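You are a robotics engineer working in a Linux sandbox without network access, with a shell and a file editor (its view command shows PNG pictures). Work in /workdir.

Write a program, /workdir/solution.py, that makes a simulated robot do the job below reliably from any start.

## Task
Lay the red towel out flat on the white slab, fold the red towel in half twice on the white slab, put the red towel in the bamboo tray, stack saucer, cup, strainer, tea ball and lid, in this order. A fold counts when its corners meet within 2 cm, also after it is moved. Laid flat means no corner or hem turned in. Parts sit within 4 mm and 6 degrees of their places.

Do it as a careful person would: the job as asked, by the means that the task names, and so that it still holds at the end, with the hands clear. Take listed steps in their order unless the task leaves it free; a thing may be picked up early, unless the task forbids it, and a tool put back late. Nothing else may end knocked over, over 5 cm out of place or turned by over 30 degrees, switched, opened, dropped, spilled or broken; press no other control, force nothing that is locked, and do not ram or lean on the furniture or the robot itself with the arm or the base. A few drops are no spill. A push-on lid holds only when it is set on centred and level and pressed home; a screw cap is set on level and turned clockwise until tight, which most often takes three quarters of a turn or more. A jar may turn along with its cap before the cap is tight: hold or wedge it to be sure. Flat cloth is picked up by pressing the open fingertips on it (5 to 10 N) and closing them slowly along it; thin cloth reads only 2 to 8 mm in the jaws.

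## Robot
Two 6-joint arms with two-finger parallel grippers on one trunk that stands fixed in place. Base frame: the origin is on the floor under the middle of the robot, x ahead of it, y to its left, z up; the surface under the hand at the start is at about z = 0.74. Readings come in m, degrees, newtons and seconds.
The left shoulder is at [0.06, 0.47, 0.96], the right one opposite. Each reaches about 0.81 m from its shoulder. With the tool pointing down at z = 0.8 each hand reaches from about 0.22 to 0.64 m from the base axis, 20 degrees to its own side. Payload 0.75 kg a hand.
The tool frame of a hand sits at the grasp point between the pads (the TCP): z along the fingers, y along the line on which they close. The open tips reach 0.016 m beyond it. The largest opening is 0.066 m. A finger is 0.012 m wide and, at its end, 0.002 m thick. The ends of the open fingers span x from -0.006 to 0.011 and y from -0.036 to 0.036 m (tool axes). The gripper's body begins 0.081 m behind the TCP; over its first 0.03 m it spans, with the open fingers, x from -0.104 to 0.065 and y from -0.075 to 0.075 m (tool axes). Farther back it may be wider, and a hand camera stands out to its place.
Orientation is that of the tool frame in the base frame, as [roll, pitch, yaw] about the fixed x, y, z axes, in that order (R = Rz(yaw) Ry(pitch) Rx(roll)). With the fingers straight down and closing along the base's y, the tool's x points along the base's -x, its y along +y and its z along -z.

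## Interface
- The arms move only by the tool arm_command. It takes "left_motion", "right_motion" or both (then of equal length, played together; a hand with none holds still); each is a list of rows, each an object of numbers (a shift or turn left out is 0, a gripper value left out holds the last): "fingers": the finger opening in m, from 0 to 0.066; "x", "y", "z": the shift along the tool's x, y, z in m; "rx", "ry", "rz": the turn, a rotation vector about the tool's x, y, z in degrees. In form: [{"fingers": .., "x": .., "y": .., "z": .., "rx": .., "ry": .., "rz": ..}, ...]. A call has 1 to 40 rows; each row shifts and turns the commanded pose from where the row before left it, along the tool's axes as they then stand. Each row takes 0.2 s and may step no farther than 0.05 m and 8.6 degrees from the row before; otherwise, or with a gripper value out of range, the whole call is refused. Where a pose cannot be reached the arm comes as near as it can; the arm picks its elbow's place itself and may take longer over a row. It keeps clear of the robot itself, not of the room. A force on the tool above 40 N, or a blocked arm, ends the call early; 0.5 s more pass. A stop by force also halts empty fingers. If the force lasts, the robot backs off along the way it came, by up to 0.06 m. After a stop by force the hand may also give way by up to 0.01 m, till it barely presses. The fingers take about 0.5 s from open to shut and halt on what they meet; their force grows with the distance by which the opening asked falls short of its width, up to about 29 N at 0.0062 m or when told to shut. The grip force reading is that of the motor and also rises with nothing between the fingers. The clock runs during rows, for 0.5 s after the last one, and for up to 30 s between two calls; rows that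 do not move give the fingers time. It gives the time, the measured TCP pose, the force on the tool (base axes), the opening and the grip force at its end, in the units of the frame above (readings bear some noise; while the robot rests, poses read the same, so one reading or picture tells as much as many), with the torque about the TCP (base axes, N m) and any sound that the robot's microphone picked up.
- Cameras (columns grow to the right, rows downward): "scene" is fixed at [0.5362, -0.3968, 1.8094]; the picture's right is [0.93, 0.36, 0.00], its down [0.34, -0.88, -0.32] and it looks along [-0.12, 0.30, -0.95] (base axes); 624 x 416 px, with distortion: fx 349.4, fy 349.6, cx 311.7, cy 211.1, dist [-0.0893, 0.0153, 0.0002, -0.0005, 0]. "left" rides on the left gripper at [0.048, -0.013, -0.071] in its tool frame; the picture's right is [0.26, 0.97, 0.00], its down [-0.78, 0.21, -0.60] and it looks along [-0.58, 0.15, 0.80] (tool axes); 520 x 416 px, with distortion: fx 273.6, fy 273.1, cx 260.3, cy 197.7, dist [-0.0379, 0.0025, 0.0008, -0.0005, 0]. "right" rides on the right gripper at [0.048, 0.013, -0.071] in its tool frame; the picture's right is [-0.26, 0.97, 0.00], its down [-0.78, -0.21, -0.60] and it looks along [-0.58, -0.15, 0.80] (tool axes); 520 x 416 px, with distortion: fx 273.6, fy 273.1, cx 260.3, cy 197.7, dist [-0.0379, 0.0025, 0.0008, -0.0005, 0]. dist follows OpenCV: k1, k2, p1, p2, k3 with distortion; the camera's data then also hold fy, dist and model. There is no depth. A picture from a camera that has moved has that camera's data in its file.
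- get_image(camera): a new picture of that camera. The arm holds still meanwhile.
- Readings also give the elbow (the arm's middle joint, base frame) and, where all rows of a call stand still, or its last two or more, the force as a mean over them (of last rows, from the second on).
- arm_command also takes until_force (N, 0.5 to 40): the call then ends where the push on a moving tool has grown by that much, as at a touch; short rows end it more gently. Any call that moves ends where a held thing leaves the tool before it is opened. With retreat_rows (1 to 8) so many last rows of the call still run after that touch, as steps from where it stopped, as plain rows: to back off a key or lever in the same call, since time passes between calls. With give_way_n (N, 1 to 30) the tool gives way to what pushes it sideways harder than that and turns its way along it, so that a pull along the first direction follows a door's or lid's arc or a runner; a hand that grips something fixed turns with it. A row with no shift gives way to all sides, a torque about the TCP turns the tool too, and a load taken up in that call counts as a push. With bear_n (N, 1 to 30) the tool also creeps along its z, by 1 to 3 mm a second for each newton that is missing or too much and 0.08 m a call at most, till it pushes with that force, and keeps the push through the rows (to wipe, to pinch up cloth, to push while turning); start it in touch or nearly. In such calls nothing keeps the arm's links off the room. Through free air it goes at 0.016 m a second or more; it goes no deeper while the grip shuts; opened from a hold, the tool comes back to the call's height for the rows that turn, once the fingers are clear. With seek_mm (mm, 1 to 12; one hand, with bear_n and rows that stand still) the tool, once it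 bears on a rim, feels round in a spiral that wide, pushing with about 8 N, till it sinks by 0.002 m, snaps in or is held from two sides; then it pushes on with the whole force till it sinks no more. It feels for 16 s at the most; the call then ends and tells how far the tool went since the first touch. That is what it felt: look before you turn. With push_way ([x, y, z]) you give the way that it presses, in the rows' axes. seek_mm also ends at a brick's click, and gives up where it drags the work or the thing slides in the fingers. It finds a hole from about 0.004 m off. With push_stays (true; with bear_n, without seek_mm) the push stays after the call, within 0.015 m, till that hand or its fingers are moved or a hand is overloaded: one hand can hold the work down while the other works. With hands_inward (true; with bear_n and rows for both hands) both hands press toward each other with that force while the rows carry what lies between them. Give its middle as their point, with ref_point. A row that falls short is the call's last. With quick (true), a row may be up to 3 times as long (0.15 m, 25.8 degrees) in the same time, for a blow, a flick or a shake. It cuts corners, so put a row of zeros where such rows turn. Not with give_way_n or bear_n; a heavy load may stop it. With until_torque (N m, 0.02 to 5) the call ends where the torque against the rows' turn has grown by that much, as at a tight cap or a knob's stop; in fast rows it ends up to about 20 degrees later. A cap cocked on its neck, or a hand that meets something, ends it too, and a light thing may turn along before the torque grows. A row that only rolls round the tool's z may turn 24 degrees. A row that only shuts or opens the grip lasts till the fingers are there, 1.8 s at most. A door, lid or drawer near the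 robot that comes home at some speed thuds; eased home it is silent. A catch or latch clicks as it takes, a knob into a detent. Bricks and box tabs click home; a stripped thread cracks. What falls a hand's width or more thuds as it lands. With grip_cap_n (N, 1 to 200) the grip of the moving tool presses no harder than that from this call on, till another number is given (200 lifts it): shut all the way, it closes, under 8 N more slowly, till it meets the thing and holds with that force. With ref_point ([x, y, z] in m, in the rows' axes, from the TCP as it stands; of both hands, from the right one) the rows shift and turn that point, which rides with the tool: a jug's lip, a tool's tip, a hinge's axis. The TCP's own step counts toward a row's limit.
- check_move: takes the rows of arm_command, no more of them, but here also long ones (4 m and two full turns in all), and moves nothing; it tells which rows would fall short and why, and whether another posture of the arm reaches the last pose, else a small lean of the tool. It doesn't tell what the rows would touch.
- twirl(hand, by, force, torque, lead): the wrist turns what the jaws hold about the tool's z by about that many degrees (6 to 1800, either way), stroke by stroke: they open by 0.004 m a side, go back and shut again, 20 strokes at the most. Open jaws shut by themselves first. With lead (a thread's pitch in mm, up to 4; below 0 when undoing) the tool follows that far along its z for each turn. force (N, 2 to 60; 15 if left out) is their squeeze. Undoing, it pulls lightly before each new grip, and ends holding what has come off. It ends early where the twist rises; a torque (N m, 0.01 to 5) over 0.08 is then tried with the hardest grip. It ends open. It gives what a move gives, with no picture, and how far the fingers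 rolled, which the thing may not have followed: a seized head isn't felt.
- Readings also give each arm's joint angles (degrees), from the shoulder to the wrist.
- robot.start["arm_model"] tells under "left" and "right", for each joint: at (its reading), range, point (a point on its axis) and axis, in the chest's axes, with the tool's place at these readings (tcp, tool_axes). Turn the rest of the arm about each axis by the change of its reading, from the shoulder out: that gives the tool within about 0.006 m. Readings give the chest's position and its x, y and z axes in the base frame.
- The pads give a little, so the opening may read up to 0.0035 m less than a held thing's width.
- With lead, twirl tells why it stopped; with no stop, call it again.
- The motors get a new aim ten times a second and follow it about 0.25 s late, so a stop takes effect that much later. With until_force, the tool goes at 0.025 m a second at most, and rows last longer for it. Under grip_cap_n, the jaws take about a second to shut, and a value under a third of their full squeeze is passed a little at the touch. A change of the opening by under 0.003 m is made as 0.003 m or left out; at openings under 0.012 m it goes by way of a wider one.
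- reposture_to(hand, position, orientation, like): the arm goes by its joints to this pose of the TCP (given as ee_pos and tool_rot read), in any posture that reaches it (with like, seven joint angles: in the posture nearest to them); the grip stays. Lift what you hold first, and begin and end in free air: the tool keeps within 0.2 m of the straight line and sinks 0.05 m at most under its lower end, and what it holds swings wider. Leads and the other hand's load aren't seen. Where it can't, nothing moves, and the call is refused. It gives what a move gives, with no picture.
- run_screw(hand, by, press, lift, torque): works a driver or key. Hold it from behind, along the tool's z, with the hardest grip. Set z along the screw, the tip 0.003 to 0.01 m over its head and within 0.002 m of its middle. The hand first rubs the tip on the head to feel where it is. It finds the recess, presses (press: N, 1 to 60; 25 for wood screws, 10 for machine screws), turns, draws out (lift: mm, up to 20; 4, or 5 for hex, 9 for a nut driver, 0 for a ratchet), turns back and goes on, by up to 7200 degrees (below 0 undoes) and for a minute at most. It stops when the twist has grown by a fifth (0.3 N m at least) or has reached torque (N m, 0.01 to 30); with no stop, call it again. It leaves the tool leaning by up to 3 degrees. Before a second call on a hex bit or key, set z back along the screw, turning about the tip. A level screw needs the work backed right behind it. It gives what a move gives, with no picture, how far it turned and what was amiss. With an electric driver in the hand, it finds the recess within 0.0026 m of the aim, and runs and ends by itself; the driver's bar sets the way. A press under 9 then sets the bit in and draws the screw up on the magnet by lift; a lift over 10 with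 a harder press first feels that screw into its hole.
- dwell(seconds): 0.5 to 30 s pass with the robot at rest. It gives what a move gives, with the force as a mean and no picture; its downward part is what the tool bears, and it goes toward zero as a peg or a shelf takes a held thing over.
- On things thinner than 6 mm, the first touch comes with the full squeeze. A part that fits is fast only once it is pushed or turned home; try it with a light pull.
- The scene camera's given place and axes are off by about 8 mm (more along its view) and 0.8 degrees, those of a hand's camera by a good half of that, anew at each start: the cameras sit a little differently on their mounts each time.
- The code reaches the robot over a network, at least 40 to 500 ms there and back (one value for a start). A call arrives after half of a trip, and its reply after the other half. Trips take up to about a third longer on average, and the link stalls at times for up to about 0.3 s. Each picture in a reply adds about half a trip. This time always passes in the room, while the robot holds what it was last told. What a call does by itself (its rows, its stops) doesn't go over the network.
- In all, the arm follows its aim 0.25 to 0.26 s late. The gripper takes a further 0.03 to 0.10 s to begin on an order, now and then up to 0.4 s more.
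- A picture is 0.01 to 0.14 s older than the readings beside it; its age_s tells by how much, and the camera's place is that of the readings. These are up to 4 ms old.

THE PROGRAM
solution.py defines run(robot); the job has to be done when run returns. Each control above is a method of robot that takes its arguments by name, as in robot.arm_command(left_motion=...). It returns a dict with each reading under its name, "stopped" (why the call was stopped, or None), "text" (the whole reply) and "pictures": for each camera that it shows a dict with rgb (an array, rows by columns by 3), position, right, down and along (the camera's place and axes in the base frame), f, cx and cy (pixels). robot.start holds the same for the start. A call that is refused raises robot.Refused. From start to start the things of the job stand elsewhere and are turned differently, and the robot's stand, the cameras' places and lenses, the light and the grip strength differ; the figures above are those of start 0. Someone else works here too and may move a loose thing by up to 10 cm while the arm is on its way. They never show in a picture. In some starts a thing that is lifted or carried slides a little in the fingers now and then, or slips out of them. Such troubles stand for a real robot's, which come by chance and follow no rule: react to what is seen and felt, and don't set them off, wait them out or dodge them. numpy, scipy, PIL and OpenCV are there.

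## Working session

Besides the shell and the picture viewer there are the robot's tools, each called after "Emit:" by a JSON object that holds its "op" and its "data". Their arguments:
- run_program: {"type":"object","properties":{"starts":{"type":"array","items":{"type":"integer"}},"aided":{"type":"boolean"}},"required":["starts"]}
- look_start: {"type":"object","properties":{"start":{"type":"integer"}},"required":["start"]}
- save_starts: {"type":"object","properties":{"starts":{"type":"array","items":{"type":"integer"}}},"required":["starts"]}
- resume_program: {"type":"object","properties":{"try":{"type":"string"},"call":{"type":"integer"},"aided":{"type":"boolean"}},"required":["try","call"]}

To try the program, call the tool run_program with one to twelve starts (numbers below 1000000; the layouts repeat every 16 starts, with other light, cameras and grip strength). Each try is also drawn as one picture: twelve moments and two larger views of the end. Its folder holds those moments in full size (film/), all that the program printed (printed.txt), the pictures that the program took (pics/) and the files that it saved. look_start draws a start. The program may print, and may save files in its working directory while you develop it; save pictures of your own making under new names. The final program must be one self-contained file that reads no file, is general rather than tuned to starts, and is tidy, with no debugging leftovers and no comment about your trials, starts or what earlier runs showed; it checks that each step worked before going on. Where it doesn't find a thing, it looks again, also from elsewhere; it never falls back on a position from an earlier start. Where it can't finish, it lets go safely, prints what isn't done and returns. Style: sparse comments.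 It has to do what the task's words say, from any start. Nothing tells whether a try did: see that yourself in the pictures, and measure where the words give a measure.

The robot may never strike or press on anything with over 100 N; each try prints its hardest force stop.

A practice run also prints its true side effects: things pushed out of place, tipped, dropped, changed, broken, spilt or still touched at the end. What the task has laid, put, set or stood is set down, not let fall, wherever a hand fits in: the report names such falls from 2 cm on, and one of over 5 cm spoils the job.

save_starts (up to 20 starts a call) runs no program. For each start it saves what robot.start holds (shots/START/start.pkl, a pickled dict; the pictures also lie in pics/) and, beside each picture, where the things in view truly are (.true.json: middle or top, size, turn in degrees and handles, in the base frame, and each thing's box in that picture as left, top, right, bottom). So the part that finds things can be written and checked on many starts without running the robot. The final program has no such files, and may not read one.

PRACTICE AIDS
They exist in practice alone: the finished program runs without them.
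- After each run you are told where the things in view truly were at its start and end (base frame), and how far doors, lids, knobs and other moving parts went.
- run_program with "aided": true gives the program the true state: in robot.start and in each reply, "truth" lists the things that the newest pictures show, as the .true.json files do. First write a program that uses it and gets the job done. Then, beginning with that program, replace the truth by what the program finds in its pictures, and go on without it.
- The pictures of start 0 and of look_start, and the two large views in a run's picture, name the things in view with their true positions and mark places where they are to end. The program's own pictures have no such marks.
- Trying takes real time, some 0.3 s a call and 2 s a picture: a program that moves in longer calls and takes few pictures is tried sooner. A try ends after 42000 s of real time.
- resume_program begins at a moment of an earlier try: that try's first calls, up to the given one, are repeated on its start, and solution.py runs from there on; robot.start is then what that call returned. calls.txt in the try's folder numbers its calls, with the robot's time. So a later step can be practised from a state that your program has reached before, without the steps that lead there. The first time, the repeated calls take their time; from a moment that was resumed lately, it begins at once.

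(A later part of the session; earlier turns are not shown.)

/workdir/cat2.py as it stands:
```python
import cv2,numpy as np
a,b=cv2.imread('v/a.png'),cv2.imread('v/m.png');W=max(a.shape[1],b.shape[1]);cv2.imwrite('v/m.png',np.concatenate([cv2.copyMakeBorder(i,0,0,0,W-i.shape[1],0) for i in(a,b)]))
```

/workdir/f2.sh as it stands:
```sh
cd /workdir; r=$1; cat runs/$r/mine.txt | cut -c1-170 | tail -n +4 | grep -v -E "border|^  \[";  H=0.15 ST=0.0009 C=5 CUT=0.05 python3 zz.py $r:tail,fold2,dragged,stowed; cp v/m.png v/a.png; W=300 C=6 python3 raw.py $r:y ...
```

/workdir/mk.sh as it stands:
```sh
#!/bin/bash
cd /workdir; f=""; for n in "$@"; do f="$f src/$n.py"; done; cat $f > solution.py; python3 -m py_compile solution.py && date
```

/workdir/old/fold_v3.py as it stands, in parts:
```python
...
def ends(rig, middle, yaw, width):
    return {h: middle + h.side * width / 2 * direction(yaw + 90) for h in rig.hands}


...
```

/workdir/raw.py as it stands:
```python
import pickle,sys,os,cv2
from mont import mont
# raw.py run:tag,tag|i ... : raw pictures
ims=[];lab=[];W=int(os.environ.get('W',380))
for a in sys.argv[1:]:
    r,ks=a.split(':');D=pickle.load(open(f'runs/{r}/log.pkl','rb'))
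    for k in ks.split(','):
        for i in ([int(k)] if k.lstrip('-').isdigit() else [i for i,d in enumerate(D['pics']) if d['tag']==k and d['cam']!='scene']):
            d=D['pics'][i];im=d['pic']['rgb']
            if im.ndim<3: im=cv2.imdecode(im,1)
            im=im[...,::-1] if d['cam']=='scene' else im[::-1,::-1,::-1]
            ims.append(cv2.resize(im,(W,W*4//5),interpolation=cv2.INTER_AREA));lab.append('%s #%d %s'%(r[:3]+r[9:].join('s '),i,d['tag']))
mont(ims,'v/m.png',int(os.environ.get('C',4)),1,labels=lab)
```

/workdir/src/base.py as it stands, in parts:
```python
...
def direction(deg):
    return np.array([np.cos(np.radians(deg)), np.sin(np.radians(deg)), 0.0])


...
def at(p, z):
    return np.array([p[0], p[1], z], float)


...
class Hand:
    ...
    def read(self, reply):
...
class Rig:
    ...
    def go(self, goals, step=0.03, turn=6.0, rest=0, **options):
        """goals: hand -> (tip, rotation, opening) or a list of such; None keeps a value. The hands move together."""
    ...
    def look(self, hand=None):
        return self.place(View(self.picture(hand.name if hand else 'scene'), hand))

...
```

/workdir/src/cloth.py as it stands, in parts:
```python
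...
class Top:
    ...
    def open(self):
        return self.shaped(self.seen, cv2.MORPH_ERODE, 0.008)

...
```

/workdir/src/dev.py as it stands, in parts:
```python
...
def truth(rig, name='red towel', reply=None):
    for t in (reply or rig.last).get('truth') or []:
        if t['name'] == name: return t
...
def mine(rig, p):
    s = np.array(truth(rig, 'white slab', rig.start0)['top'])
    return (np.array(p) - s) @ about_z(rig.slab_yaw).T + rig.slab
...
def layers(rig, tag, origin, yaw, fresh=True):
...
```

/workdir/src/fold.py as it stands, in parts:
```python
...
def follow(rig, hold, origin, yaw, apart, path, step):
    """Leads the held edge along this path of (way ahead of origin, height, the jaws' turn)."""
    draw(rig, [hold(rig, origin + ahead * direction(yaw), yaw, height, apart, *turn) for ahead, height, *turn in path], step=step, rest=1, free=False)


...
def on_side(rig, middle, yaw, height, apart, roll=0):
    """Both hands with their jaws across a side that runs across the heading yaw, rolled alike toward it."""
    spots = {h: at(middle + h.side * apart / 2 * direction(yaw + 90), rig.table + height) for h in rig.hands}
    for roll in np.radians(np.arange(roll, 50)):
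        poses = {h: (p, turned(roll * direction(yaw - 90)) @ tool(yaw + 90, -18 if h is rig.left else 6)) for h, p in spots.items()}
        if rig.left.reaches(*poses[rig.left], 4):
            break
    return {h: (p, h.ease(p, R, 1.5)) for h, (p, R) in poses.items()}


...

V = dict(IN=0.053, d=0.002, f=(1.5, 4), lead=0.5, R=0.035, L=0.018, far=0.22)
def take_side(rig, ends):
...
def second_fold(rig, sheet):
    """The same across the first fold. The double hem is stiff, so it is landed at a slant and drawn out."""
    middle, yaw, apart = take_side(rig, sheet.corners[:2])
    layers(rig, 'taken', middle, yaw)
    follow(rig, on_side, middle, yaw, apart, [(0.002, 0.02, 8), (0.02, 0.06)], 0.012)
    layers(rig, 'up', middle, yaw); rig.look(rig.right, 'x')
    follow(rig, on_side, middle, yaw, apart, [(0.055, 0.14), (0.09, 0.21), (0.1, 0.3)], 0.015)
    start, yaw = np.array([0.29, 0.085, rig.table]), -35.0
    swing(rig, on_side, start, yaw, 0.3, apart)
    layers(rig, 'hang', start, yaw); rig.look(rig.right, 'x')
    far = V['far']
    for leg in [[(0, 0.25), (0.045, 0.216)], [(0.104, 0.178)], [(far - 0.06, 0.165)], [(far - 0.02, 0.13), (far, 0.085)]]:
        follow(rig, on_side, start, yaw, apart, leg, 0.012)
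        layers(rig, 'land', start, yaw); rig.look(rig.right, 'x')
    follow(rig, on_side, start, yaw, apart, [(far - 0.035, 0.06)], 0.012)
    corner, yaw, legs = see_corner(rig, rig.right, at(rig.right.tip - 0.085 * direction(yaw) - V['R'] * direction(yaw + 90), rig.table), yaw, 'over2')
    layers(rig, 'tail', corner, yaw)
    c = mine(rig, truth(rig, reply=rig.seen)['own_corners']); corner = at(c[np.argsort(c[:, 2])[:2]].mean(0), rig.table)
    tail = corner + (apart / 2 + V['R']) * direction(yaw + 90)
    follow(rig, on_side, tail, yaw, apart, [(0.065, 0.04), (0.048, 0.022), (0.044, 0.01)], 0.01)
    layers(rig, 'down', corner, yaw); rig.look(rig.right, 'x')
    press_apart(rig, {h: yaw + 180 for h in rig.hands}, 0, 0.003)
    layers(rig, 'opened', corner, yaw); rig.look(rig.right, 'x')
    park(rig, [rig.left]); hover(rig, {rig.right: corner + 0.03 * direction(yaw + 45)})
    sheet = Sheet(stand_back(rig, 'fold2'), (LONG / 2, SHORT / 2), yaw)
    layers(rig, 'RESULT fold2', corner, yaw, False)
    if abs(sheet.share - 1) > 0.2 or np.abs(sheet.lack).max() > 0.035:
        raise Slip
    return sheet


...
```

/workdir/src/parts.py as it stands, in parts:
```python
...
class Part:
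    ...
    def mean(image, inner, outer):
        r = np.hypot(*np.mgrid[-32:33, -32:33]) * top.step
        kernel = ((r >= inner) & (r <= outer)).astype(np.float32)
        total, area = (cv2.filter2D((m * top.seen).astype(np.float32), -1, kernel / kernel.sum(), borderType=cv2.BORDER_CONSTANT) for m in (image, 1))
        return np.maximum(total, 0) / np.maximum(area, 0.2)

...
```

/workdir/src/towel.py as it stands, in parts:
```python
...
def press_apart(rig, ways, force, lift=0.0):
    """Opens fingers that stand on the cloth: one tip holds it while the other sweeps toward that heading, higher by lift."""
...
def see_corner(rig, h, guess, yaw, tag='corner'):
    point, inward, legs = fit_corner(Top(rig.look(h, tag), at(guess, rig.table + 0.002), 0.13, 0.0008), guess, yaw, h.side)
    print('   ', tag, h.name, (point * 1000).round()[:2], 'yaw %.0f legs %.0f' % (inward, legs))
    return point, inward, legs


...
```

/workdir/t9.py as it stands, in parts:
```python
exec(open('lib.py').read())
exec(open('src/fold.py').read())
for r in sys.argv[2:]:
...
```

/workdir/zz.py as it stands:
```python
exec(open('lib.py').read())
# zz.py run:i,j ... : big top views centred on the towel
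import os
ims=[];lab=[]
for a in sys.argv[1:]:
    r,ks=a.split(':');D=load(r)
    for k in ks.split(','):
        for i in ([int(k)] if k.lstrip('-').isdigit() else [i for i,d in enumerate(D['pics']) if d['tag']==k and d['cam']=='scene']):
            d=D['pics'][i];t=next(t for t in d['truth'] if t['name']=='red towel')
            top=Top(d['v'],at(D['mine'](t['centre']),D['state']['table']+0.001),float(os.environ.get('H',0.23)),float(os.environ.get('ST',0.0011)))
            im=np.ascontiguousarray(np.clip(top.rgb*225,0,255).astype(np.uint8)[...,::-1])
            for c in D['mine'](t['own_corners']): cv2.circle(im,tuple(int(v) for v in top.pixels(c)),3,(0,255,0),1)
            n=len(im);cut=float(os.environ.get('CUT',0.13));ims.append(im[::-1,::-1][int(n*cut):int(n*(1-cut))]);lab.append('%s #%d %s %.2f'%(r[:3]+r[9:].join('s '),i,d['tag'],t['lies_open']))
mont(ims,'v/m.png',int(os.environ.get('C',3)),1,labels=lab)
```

Emit:
{"op": "resume_program", "data": {"try": "092_start0", "call": 155, "aided": true}}

```text
start 0: the program ran to its end; ended at 319 s after 50 calls; force stops 0; side effects: towel tray was pushed out of place; picture: runs/093_start0/film.png
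truly, at the start (base frame, m): red towel middle [0.526, 0.111, 0.76], its own corners [[0.582, 0.207, 0.742], [0.473, 0.121, 0.741], [0.503, -0.007, 0.741], [0.597, 0.148, 0.744]], 25% lying open; white slab top [0.448, -0.02, 0.74], turned -90.0 degrees; towel tray top [0.464, -0.36, 0.746], turned -104.0 degrees; green saucer middle [0.318, 0.258, 0.757], turned -25.0 degrees; green tea cup middle [0.421, 0.372, 0.783], turned -90.0 degrees; tea strainer middle [0.634, 0.316, 0.761], turned 72.0 degrees; pressed tea ball middle [0.535, 0.277, 0.762], turned -91.0 degrees; green cup lid middle [0.309, 0.372, 0.766], turned 86.0 degrees; tea board middle [0.423, 0.325, 0.747], turned -90.0 degrees
truly, at the end (base frame, m): red towel middle [0.353, -0.02, 0.745], its own corners [[0.266, -0.04, 0.747], [0.272, -0.053, 0.746], [0.222, 0.017, 0.746], [0.227, -0.021, 0.741]], 33% lying open; white slab top [0.448, -0.02, 0.74], turned -90.0 degrees; towel tray top [0.425, -0.448, 0.746], turned -90.0 degrees; green saucer middle [0.318, 0.258, 0.757], turned -25.0 degrees; green tea cup middle [0.421, 0.372, 0.783], turned -90.0 degrees; tea strainer middle [0.634, 0.316, 0.761], turned 72.0 degrees; pressed tea ball middle [0.535, 0.277, 0.762], turned -91.0 degrees; green cup lid middle [0.309, 0.372, 0.766], turned 86.0 degrees; bamboo tray middle [0.425, -0.448, 0.751], turned -90.0 degrees; tea board middle [0.423, 0.325, 0.747], turned -90.0 degrees
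RESULT fold2 t=319 pairs 14 39 cross 44 86 all 86 [[12, 7, 7], [27, 6, 6], [-59, -1, 6], [-24, -17, 1]]
RESULT slip ['line 1496, in second_fold']
```

```bash
/workdir/f2.sh 093_start0
```

```text
    corner left [457. 125.] yaw -58 legs 56
    corner right [289.  27.] yaw -60 legs 53
!! hands 6 mm apart 268.5
!! hands 6 mm apart 271.3
   pleat left 0.013 [ 0.9 -1.  -1.8] [-9.4  6.3  7.7]
   pleat right 0.0127 [-2.7 -3.3 -1.1] [ 6.3 14.9  3.5]
taken t=274 pairs 8 12 cross 232 237 all 241 [[-7, -97, 8], [-4, -98, 1], [233, -110, 1], [225, -109, 9]] hands [4, 71, 2] [6, -70, 2] 0.007 0.0029
up t=276 pairs 7 12 cross 223 229 all 233 [[8, -97, 61], [10, -97, 54], [233, -110, 1], [225, -109, 9]] hands [19, 70, 58] [21, -70, 54] 0.0065 0.0029
hang t=286 pairs 10 45 cross 232 245 all 254 [[-13, -98, 307], [-11, -100, 298], [-11, -102, 53], [21, -120, 79]] hands [-2, 68, 299] [1, -73, 298] 0.0034 0.0029
land t=289 pairs 11 69 cross 224 214 all 224 [[31, -97, 222], [35, -98, 212], [-5, -103, 2], [63, -113, 1]] hands [45, 69, 216] [46, -71, 212] 0.0034 0.0029
land t=292 pairs 9 59 cross 190 198 all 204 [[90, -97, 186], [93, -98, 177], [-6, -101, 6], [51, -118, 1]] hands [103, 69, 176] [104, -71, 177] 0.0034 0.0029
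land t=294 pairs 10 46 cross 195 207 all 211 [[144, -97, 174], [147, -99, 165], [16, -104, 6], [57, -123, 1]] hands [160, 68, 162] [158, -72, 164] 0.0034 0.0029
land t=297 pairs 10 40 cross 172 200 all 200 [[204, -96, 92], [208, -97, 83], [24, -107, 6], [60, -123, 1]] hands [219, 67, 84] [219, -71, 85] 0.0034 0.0029
    over2 right [374. -88.] yaw -59 legs 5
tail t=299 pairs 10 39 cross 131 158 all 158 [[1, -2, 69], [6, -3, 60], [-126, -70, 6], [-87, -72, 1]] hands [-53, 153, 54] [4, 27, 60] 0.0034 0.0029
down t=303 pairs 11 40 cross 62 95 all 95 [[30, 13, 17], [35, 10, 8], [-60, 4, 6], [-24, -13, 1]] hands [46, 178, 14] [45, 37, 10] 0.0034 0.0029
   opened left [-1.2  1.7 -5.3] 0.066
   opened right [ 1.6 -1.   0.4] 0.066
opened t=308 pairs 14 39 cross 44 86 all 86 [[12, 7, 7], [27, 6, 6], [-59, -1, 6], [-24, -17, 1]] hands [9, 178, 62] [15, 35, 67] 0.066 0.066
   sheet 1.338 yaw -53 [113. 116. 109. 112.] [-23.  22. -40.  -0.] [11.  5. 21. 10.]
RESULT fold2 t=319 pairs 14 39 cross 44 86 all 86 [[12, 7, 7], [27, 6, 6], [-59, -1, 6], [-24, -17, 1]]
RESULT slip ['line 1496, in second_fold']
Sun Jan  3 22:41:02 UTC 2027
```

View /workdir/v/m.png

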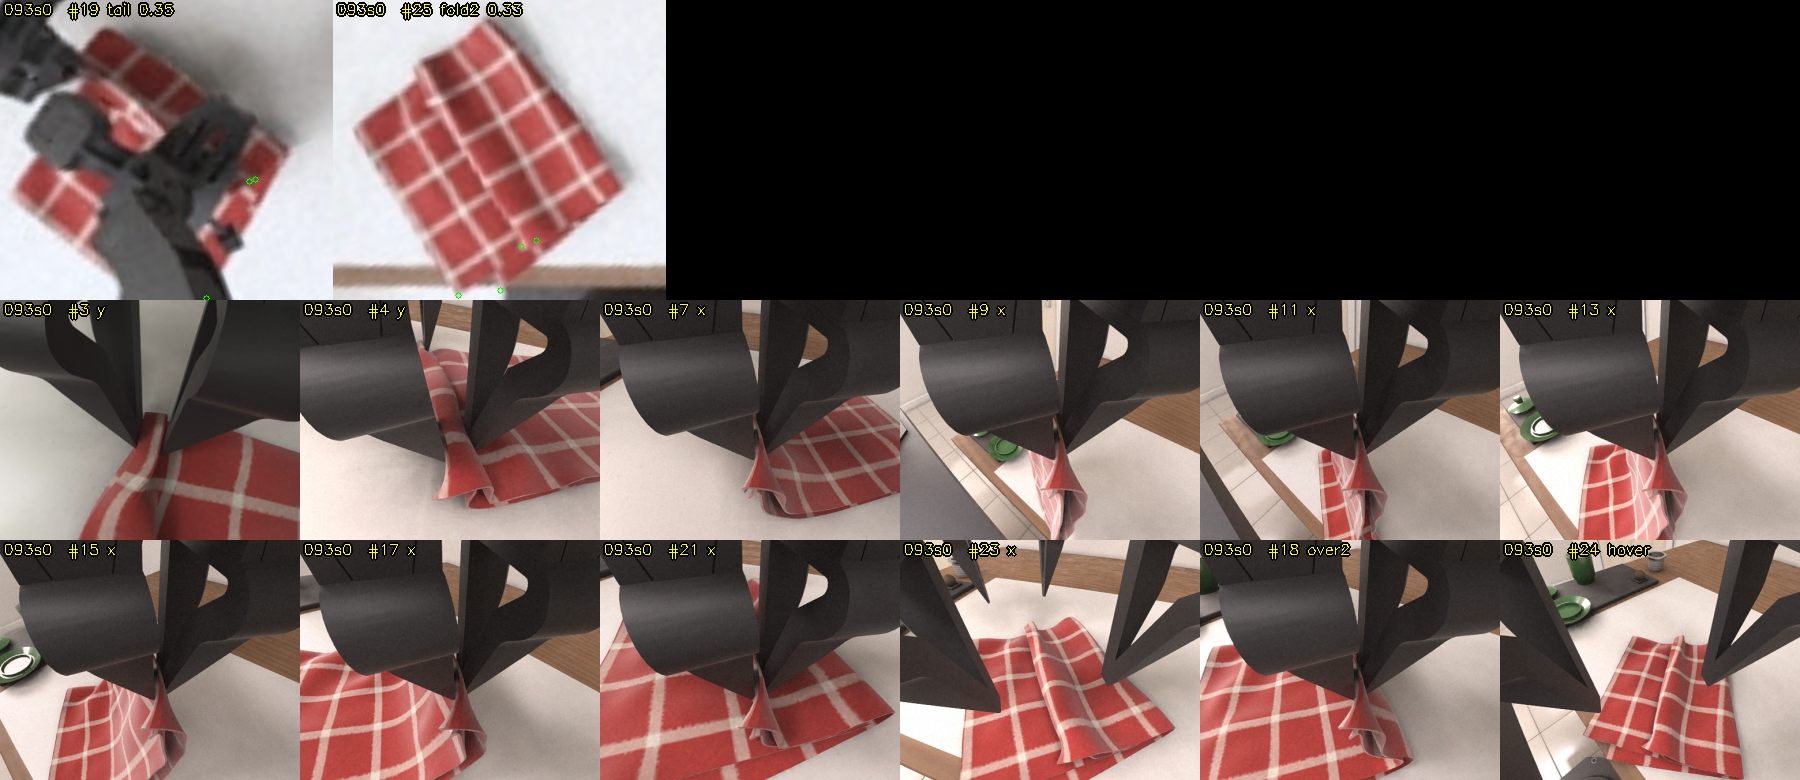

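```bash
cd /workdir
python3 - <<'E'
s=open('src/fold.py').read()
s=s.replace("[(far - 0.06, 0.165)], ","[(0.16, 0.165)], [(0.2, 0.165)], [(far - 0.06, 0.165)], ").replace("far=0.22","far=0.3")
s=s.replace("""    corner, yaw, legs = see_corner(rig, rig.right, at(rig.right.tip - 0.085 * direction(yaw) - V['R'] * direction(yaw + 90), rig.table), yaw, 'over2')
    layers(rig, 'tail', corner, yaw)
    c = mine(rig, truth(rig, reply=rig.seen)['own_corners']); corner = at(c[np.argsort(c[:, 2])[:2]].mean(0), rig.table)
    tail = corner + (apart / 2 + V['R']) * direction(yaw + 90)
    follow(rig, on_side, tail, yaw, apart, [(0.065, 0.04), (0.048, 0.022), (0.044, 0.01)], 0.01)
""","""    layers(rig, 'tail', start, yaw)
    c = mine(rig, truth(rig, reply=rig.seen)['own_corners']); corner = at(c[np.argsort(c[:, 2])[:2]].mean(0), rig.table)
    tail = corner + (apart / 2 + V['R'] - 0.005) * direction(yaw + 90)
    for leg in [(0.11, 0.055), (0.075, 0.042)]:
        follow(rig, on_side, tail, yaw, apart, [leg], 0.012)
        rig.look(rig.right, 'over2'); rig.look(rig.left, 'over2'); layers(rig, 'over', corner, yaw, False)
    follow(rig, on_side, tail, yaw, apart, [(0.05, 0.022), (0.046, 0.007)], 0.01)
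""")
s=s.replace("""    press_apart(rig, {h: yaw + 180 for h in rig.hands}, 0, 0.003)
    layers(rig, 'opened', corner, yaw); rig.look(rig.right, 'x')
""","""    for leg in [[(0.046, 0.007, 0.012), (0.046, 0.007, 0.024), (0.046, 0.007, 0.04), (0.046, 0.04, 0.04)], [(0.034, 0.036, 0.04), (0.03, 0.02, 0.04), (0.024, 0.008, 0.04), (0.024, 0.002, 0.04)], [(0.024, 0.05, 0.04)]]:
        rig.go({h: [(*on_side(rig, tail + (ahead - gap / 2) * direction(yaw), yaw, height, apart)[h], gap) for ahead, height, gap in leg] for h in rig.hands}, step=0.008, free=False)
        layers(rig, 'opened', corner, yaw); rig.look(rig.right, 'x')
""")
s=s.replace("layers(rig, 'land', start, yaw); rig.look(rig.right, 'x')","layers(rig, 'land', start, yaw); rig.look(rig.right, 'z')").replace("layers(rig, 'hang', start, yaw); rig.look(rig.right, 'x')","layers(rig, 'hang', start, yaw)").replace("layers(rig, 'up', middle, yaw); rig.look(rig.right, 'x')","layers(rig, 'up', middle, yaw)")
s=s.replace("-18 if h is rig.left else 6","-22 if h is rig.left else 6")
open('src/fold.py','w').write(s)
E
echo "dict()" > variant.txt; ./mk.sh base cam calib cloth dev towel flat tray fold e49
```

```text
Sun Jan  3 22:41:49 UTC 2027
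```

Emit:
{"op": "resume_program", "data": {"try": "093_start0", "call": 155, "aided": true}}

```text
start 0: the program ran to its end; ended at 360 s after 82 calls; force stops 0; side effects: towel tray was pushed out of place; picture: runs/094_start0/film.png
truly, at the start (base frame, m): red towel middle [0.526, 0.111, 0.76], its own corners [[0.582, 0.207, 0.742], [0.473, 0.121, 0.741], [0.503, -0.007, 0.741], [0.597, 0.148, 0.744]], 25% lying open; white slab top [0.448, -0.02, 0.74], turned -90.0 degrees; towel tray top [0.464, -0.36, 0.746], turned -104.0 degrees; green saucer middle [0.318, 0.258, 0.757], turned -25.0 degrees; green tea cup middle [0.421, 0.372, 0.783], turned -90.0 degrees; tea strainer middle [0.634, 0.316, 0.761], turned 72.0 degrees; pressed tea ball middle [0.535, 0.277, 0.762], turned -91.0 degrees; green cup lid middle [0.309, 0.372, 0.766], turned 86.0 degrees; tea board middle [0.423, 0.325, 0.747], turned -90.0 degrees
truly, at the end (base frame, m): red towel middle [0.423, -0.448, 0.75], its own corners [[0.339, -0.398, 0.748], [0.348, -0.431, 0.744], [0.333, -0.368, 0.745], [0.322, -0.406, 0.741]], 24% lying open; white slab top [0.448, -0.02, 0.74], turned -90.0 degrees; towel tray top [0.421, -0.592, 0.746], turned -93.0 degrees; green saucer middle [0.318, 0.258, 0.757], turned -25.0 degrees; green tea cup middle [0.421, 0.372, 0.783], turned -90.0 degrees; tea strainer middle [0.634, 0.316, 0.761], turned 72.0 degrees; pressed tea ball middle [0.535, 0.277, 0.762], turned -91.0 degrees; green cup lid middle [0.309, 0.372, 0.766], turned 86.0 degrees; bamboo tray middle [0.421, -0.592, 0.751], turned -93.0 degrees; tea board middle [0.423, 0.325, 0.747], turned -90.0 degrees
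RESULT fold2 t=325 pairs 33 42 cross 13 66 all 66 [[19, -6, 6], [47, 11, 4], [-15, -12, 4], [27, -15, 1]]
RESULT stowed t=360 pairs 34 40 cross 20 65 all 65 [[-52, -89, 8], [-19, -80, 4], [-82, -95, 5], [-44, -106, 1]]
```

```bash
/workdir/f2.sh 094_start0
```

```text
    corner left [456. 125.] yaw -58 legs 55
    corner right [289.  27.] yaw -60 legs 52
!! hands 11 mm apart 268.5
   pleat left 0.0129 [-1.8 -0.9 -3.4] [ 8.7 -4.6  4.3]
   pleat right 0.0123 [-2.7 -6.1 -0.8] [-3.7 -5.   7.8]
taken t=272 pairs 6 12 cross 227 233 all 236 [[-5, -97, 6], [-2, -98, 1], [231, -104, 1], [223, -102, 9]] hands [4, 73, 3] [3, -69, 3] 0.0057 0.003
up t=274 pairs 6 12 cross 216 223 all 227 [[13, -99, 64], [15, -100, 58], [231, -104, 1], [223, -102, 9]] hands [21, 71, 58] [20, -72, 58] 0.0032 0.0029
hang t=284 pairs 9 34 cross 231 244 all 253 [[-5, -101, 309], [-4, -101, 300], [-22, -92, 57], [3, -101, 78]] hands [0, 71, 300] [2, -73, 301] 0.003 0.0029
land t=287 pairs 9 55 cross 223 219 all 227 [[37, -99, 224], [39, -99, 215], [-6, -89, 1], [48, -99, 1]] hands [44, 72, 215] [45, -71, 215] 0.003 0.0029
land t=289 pairs 9 60 cross 191 201 all 208 [[97, -100, 187], [98, -100, 178], [-5, -84, 6], [52, -99, 1]] hands [103, 71, 177] [103, -72, 178] 0.003 0.0029
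land t=292 pairs 9 46 cross 197 211 all 217 [[151, -100, 176], [153, -100, 167], [18, -87, 5], [61, -102, 1]] hands [161, 70, 164] [158, -72, 168] 0.003 0.0029
land t=294 pairs 9 45 cross 194 208 all 213 [[192, -99, 173], [194, -100, 164], [61, -84, 5], [103, -98, 1]] hands [204, 71, 163] [199, -72, 166] 0.003 0.0029
land t=296 pairs 9 45 cross 190 206 all 210 [[230, -100, 171], [234, -99, 163], [103, -82, 5], [145, -98, 1]] hands [242, 71, 163] [238, -72, 166] 0.003 0.0029
land t=299 pairs 9 44 cross 157 194 all 194 [[286, -97, 92], [293, -97, 85], [116, -83, 5], [158, -96, 1]] hands [301, 72, 81] [296, -69, 89] 0.003 0.0029
tail t=301 pairs 9 45 cross 115 152 all 152 [[251, -97, 68], [256, -97, 60], [116, -82, 4], [158, -96, 1]] hands [262, 71, 51] [261, -70, 63] 0.003 0.0029
over t=303 pairs 10 42 cross 97 128 all 128 [[96, 1, 64], [100, 2, 55], [-18, 6, 4], [22, -8, 1]]
over t=305 pairs 9 42 cross 67 93 all 94 [[63, 4, 53], [66, 4, 44], [-18, 6, 4], [22, -8, 1]]
down t=307 pairs 10 42 cross 26 59 all 59 [[40, 2, 18], [41, 2, 8], [-18, 2, 5], [23, -8, 1]] hands [52, 168, 13] [46, 30, 10] 0.003 0.0029
opened t=310 pairs 22 42 cross 16 52 all 52 [[13, -3, 5], [36, -2, 4], [-16, -9, 3], [26, -12, 1]] hands [25, 172, 32] [25, 27, 39] 0.04 0.0404
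opened t=312 pairs 36 42 cross 16 66 all 66 [[15, -3, 5], [47, 12, 4], [-15, -10, 5], [26, -13, 1]] hands [8, 171, 5] [2, 29, 6] 0.04 0.0404
opened t=315 pairs 33 42 cross 13 66 all 66 [[19, -6, 6], [47, 11, 4], [-15, -12, 4], [27, -15, 1]] hands [3, 172, 46] [3, 29, 50] 0.04 0.0404
   sheet 1.116 yaw -24 [125. 126. 105. 110.] [ 23.   9. -18.   6.] [ 8. 10. 12. 11.]
RESULT fold2 t=325 pairs 33 42 cross 13 66 all 66 [[19, -6, 6], [47, 11, 4], [-15, -12, 4], [27, -15, 1]]
   tray [ 0.4309 -0.4493  0.7581] 0.0 0.95
   tray [ 0.4329 -0.4503  0.7581] 0.0 0.87
  spine gap 0.0056
dragged t=348 pairs 35 43 cross 19 67 all 67 [[-183, -94, 8], [-150, -82, 4], [-214, -101, 5], [-172, -108, 1]] hands [-950, -162, 286] [-102, -3, 36] 0.066 0.0032
   sheet 0.972 yaw -90 [131. 132. 106. 104.] [32. 12.  8.  6.] [ 7. 13. 11.  9.]
RESULT stowed t=360 pairs 34 40 cross 20 65 all 65 [[-52, -89, 8], [-19, -80, 4], [-82, -95, 5], [-44, -106, 1]]
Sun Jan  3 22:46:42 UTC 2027
```

View /workdir/v/m.png

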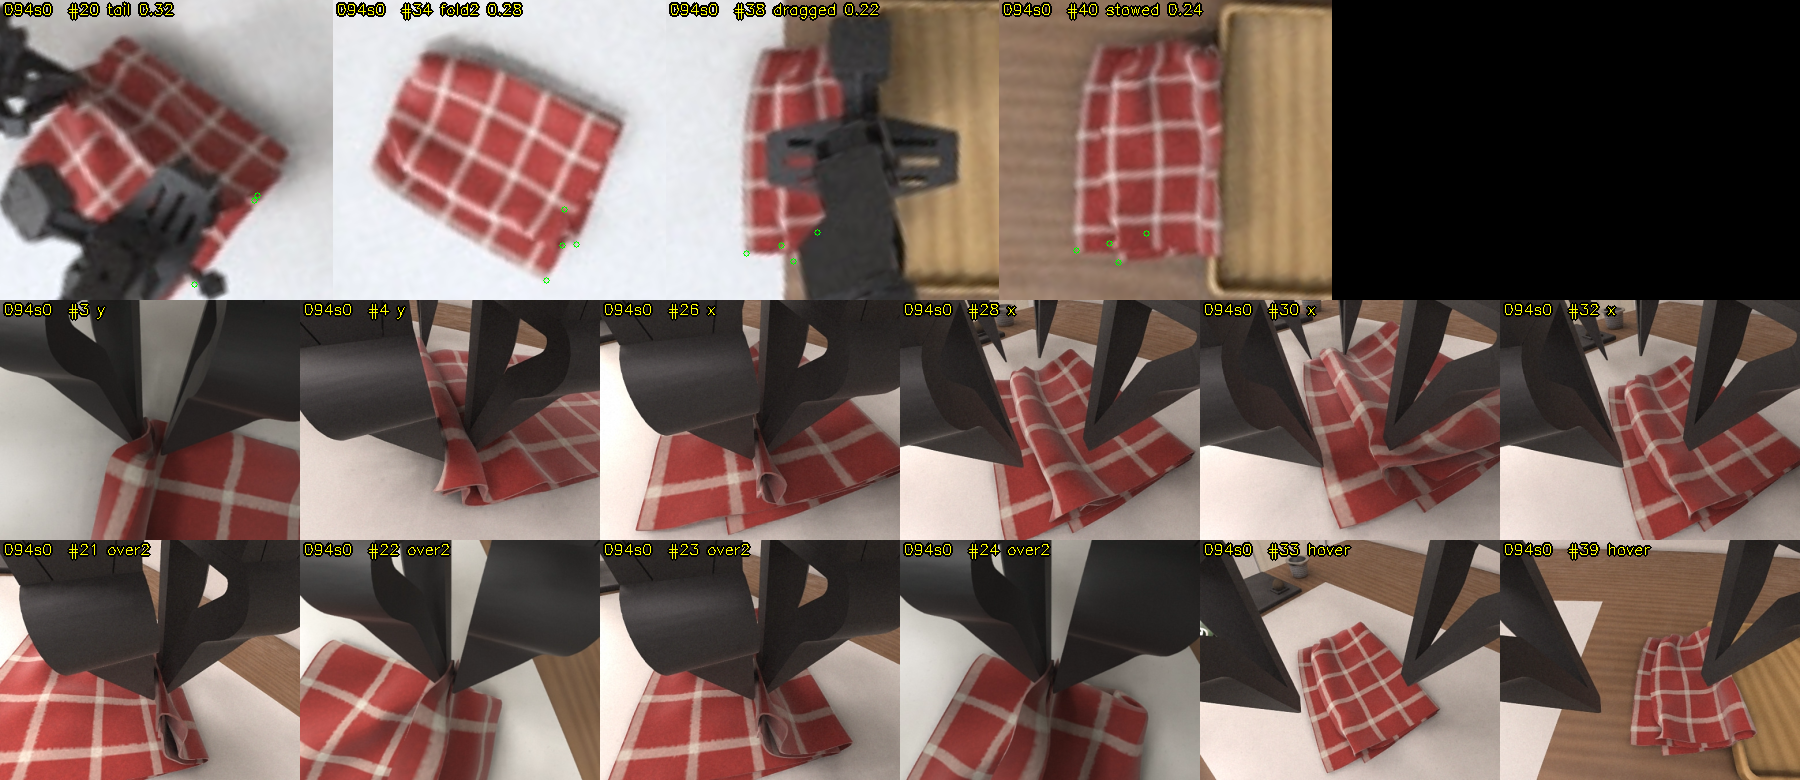

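```bash
cd /workdir && wc -l src/*.py | tail -70
```

```text
   287 src/base.py
   120 src/calib.py
   118 src/cam.py
   167 src/cloth.py
   131 src/dev.py
    28 src/e1.py
    28 src/e10.py
    29 src/e11.py
    33 src/e12.py
    15 src/e13.py
    29 src/e14.py
    27 src/e15.py
    30 src/e16.py
    32 src/e17.py
    23 src/e18.py
    20 src/e19.py
    53 src/e2.py
    17 src/e20.py
    15 src/e21.py
    38 src/e22.py
    29 src/e23.py
    23 src/e24.py
    11 src/e25.py
    31 src/e26.py
    21 src/e27.py
    13 src/e28.py
    16 src/e29.py
    17 src/e3.py
    23 src/e30.py
    23 src/e31.py
    16 src/e32.py
    36 src/e33.py
    14 src/e34.py
     4 src/e35.py
    26 src/e36.py
    18 src/e4.py
     7 src/e40.py
    10 src/e41.py
    24 src/e42.py
    17 src/e43.py
    37 src/e44.py
    15 src/e45.py
     7 src/e46.py
    26 src/e47.py
    38 src/e48.py
     7 src/e49.py
    44 src/e5.py
    53 src/e6.py
    22 src/e7.py
    35 src/e8.py
     8 src/e9.py
   247 src/flat.py
   234 src/fold.py
   173 src/fold_old.py
   181 src/parts.py
   304 src/tea.py
   311 src/tea_roll.py
   173 src/towel.py
    68 src/tray.py
    73 src/x.py
  3675 total
```

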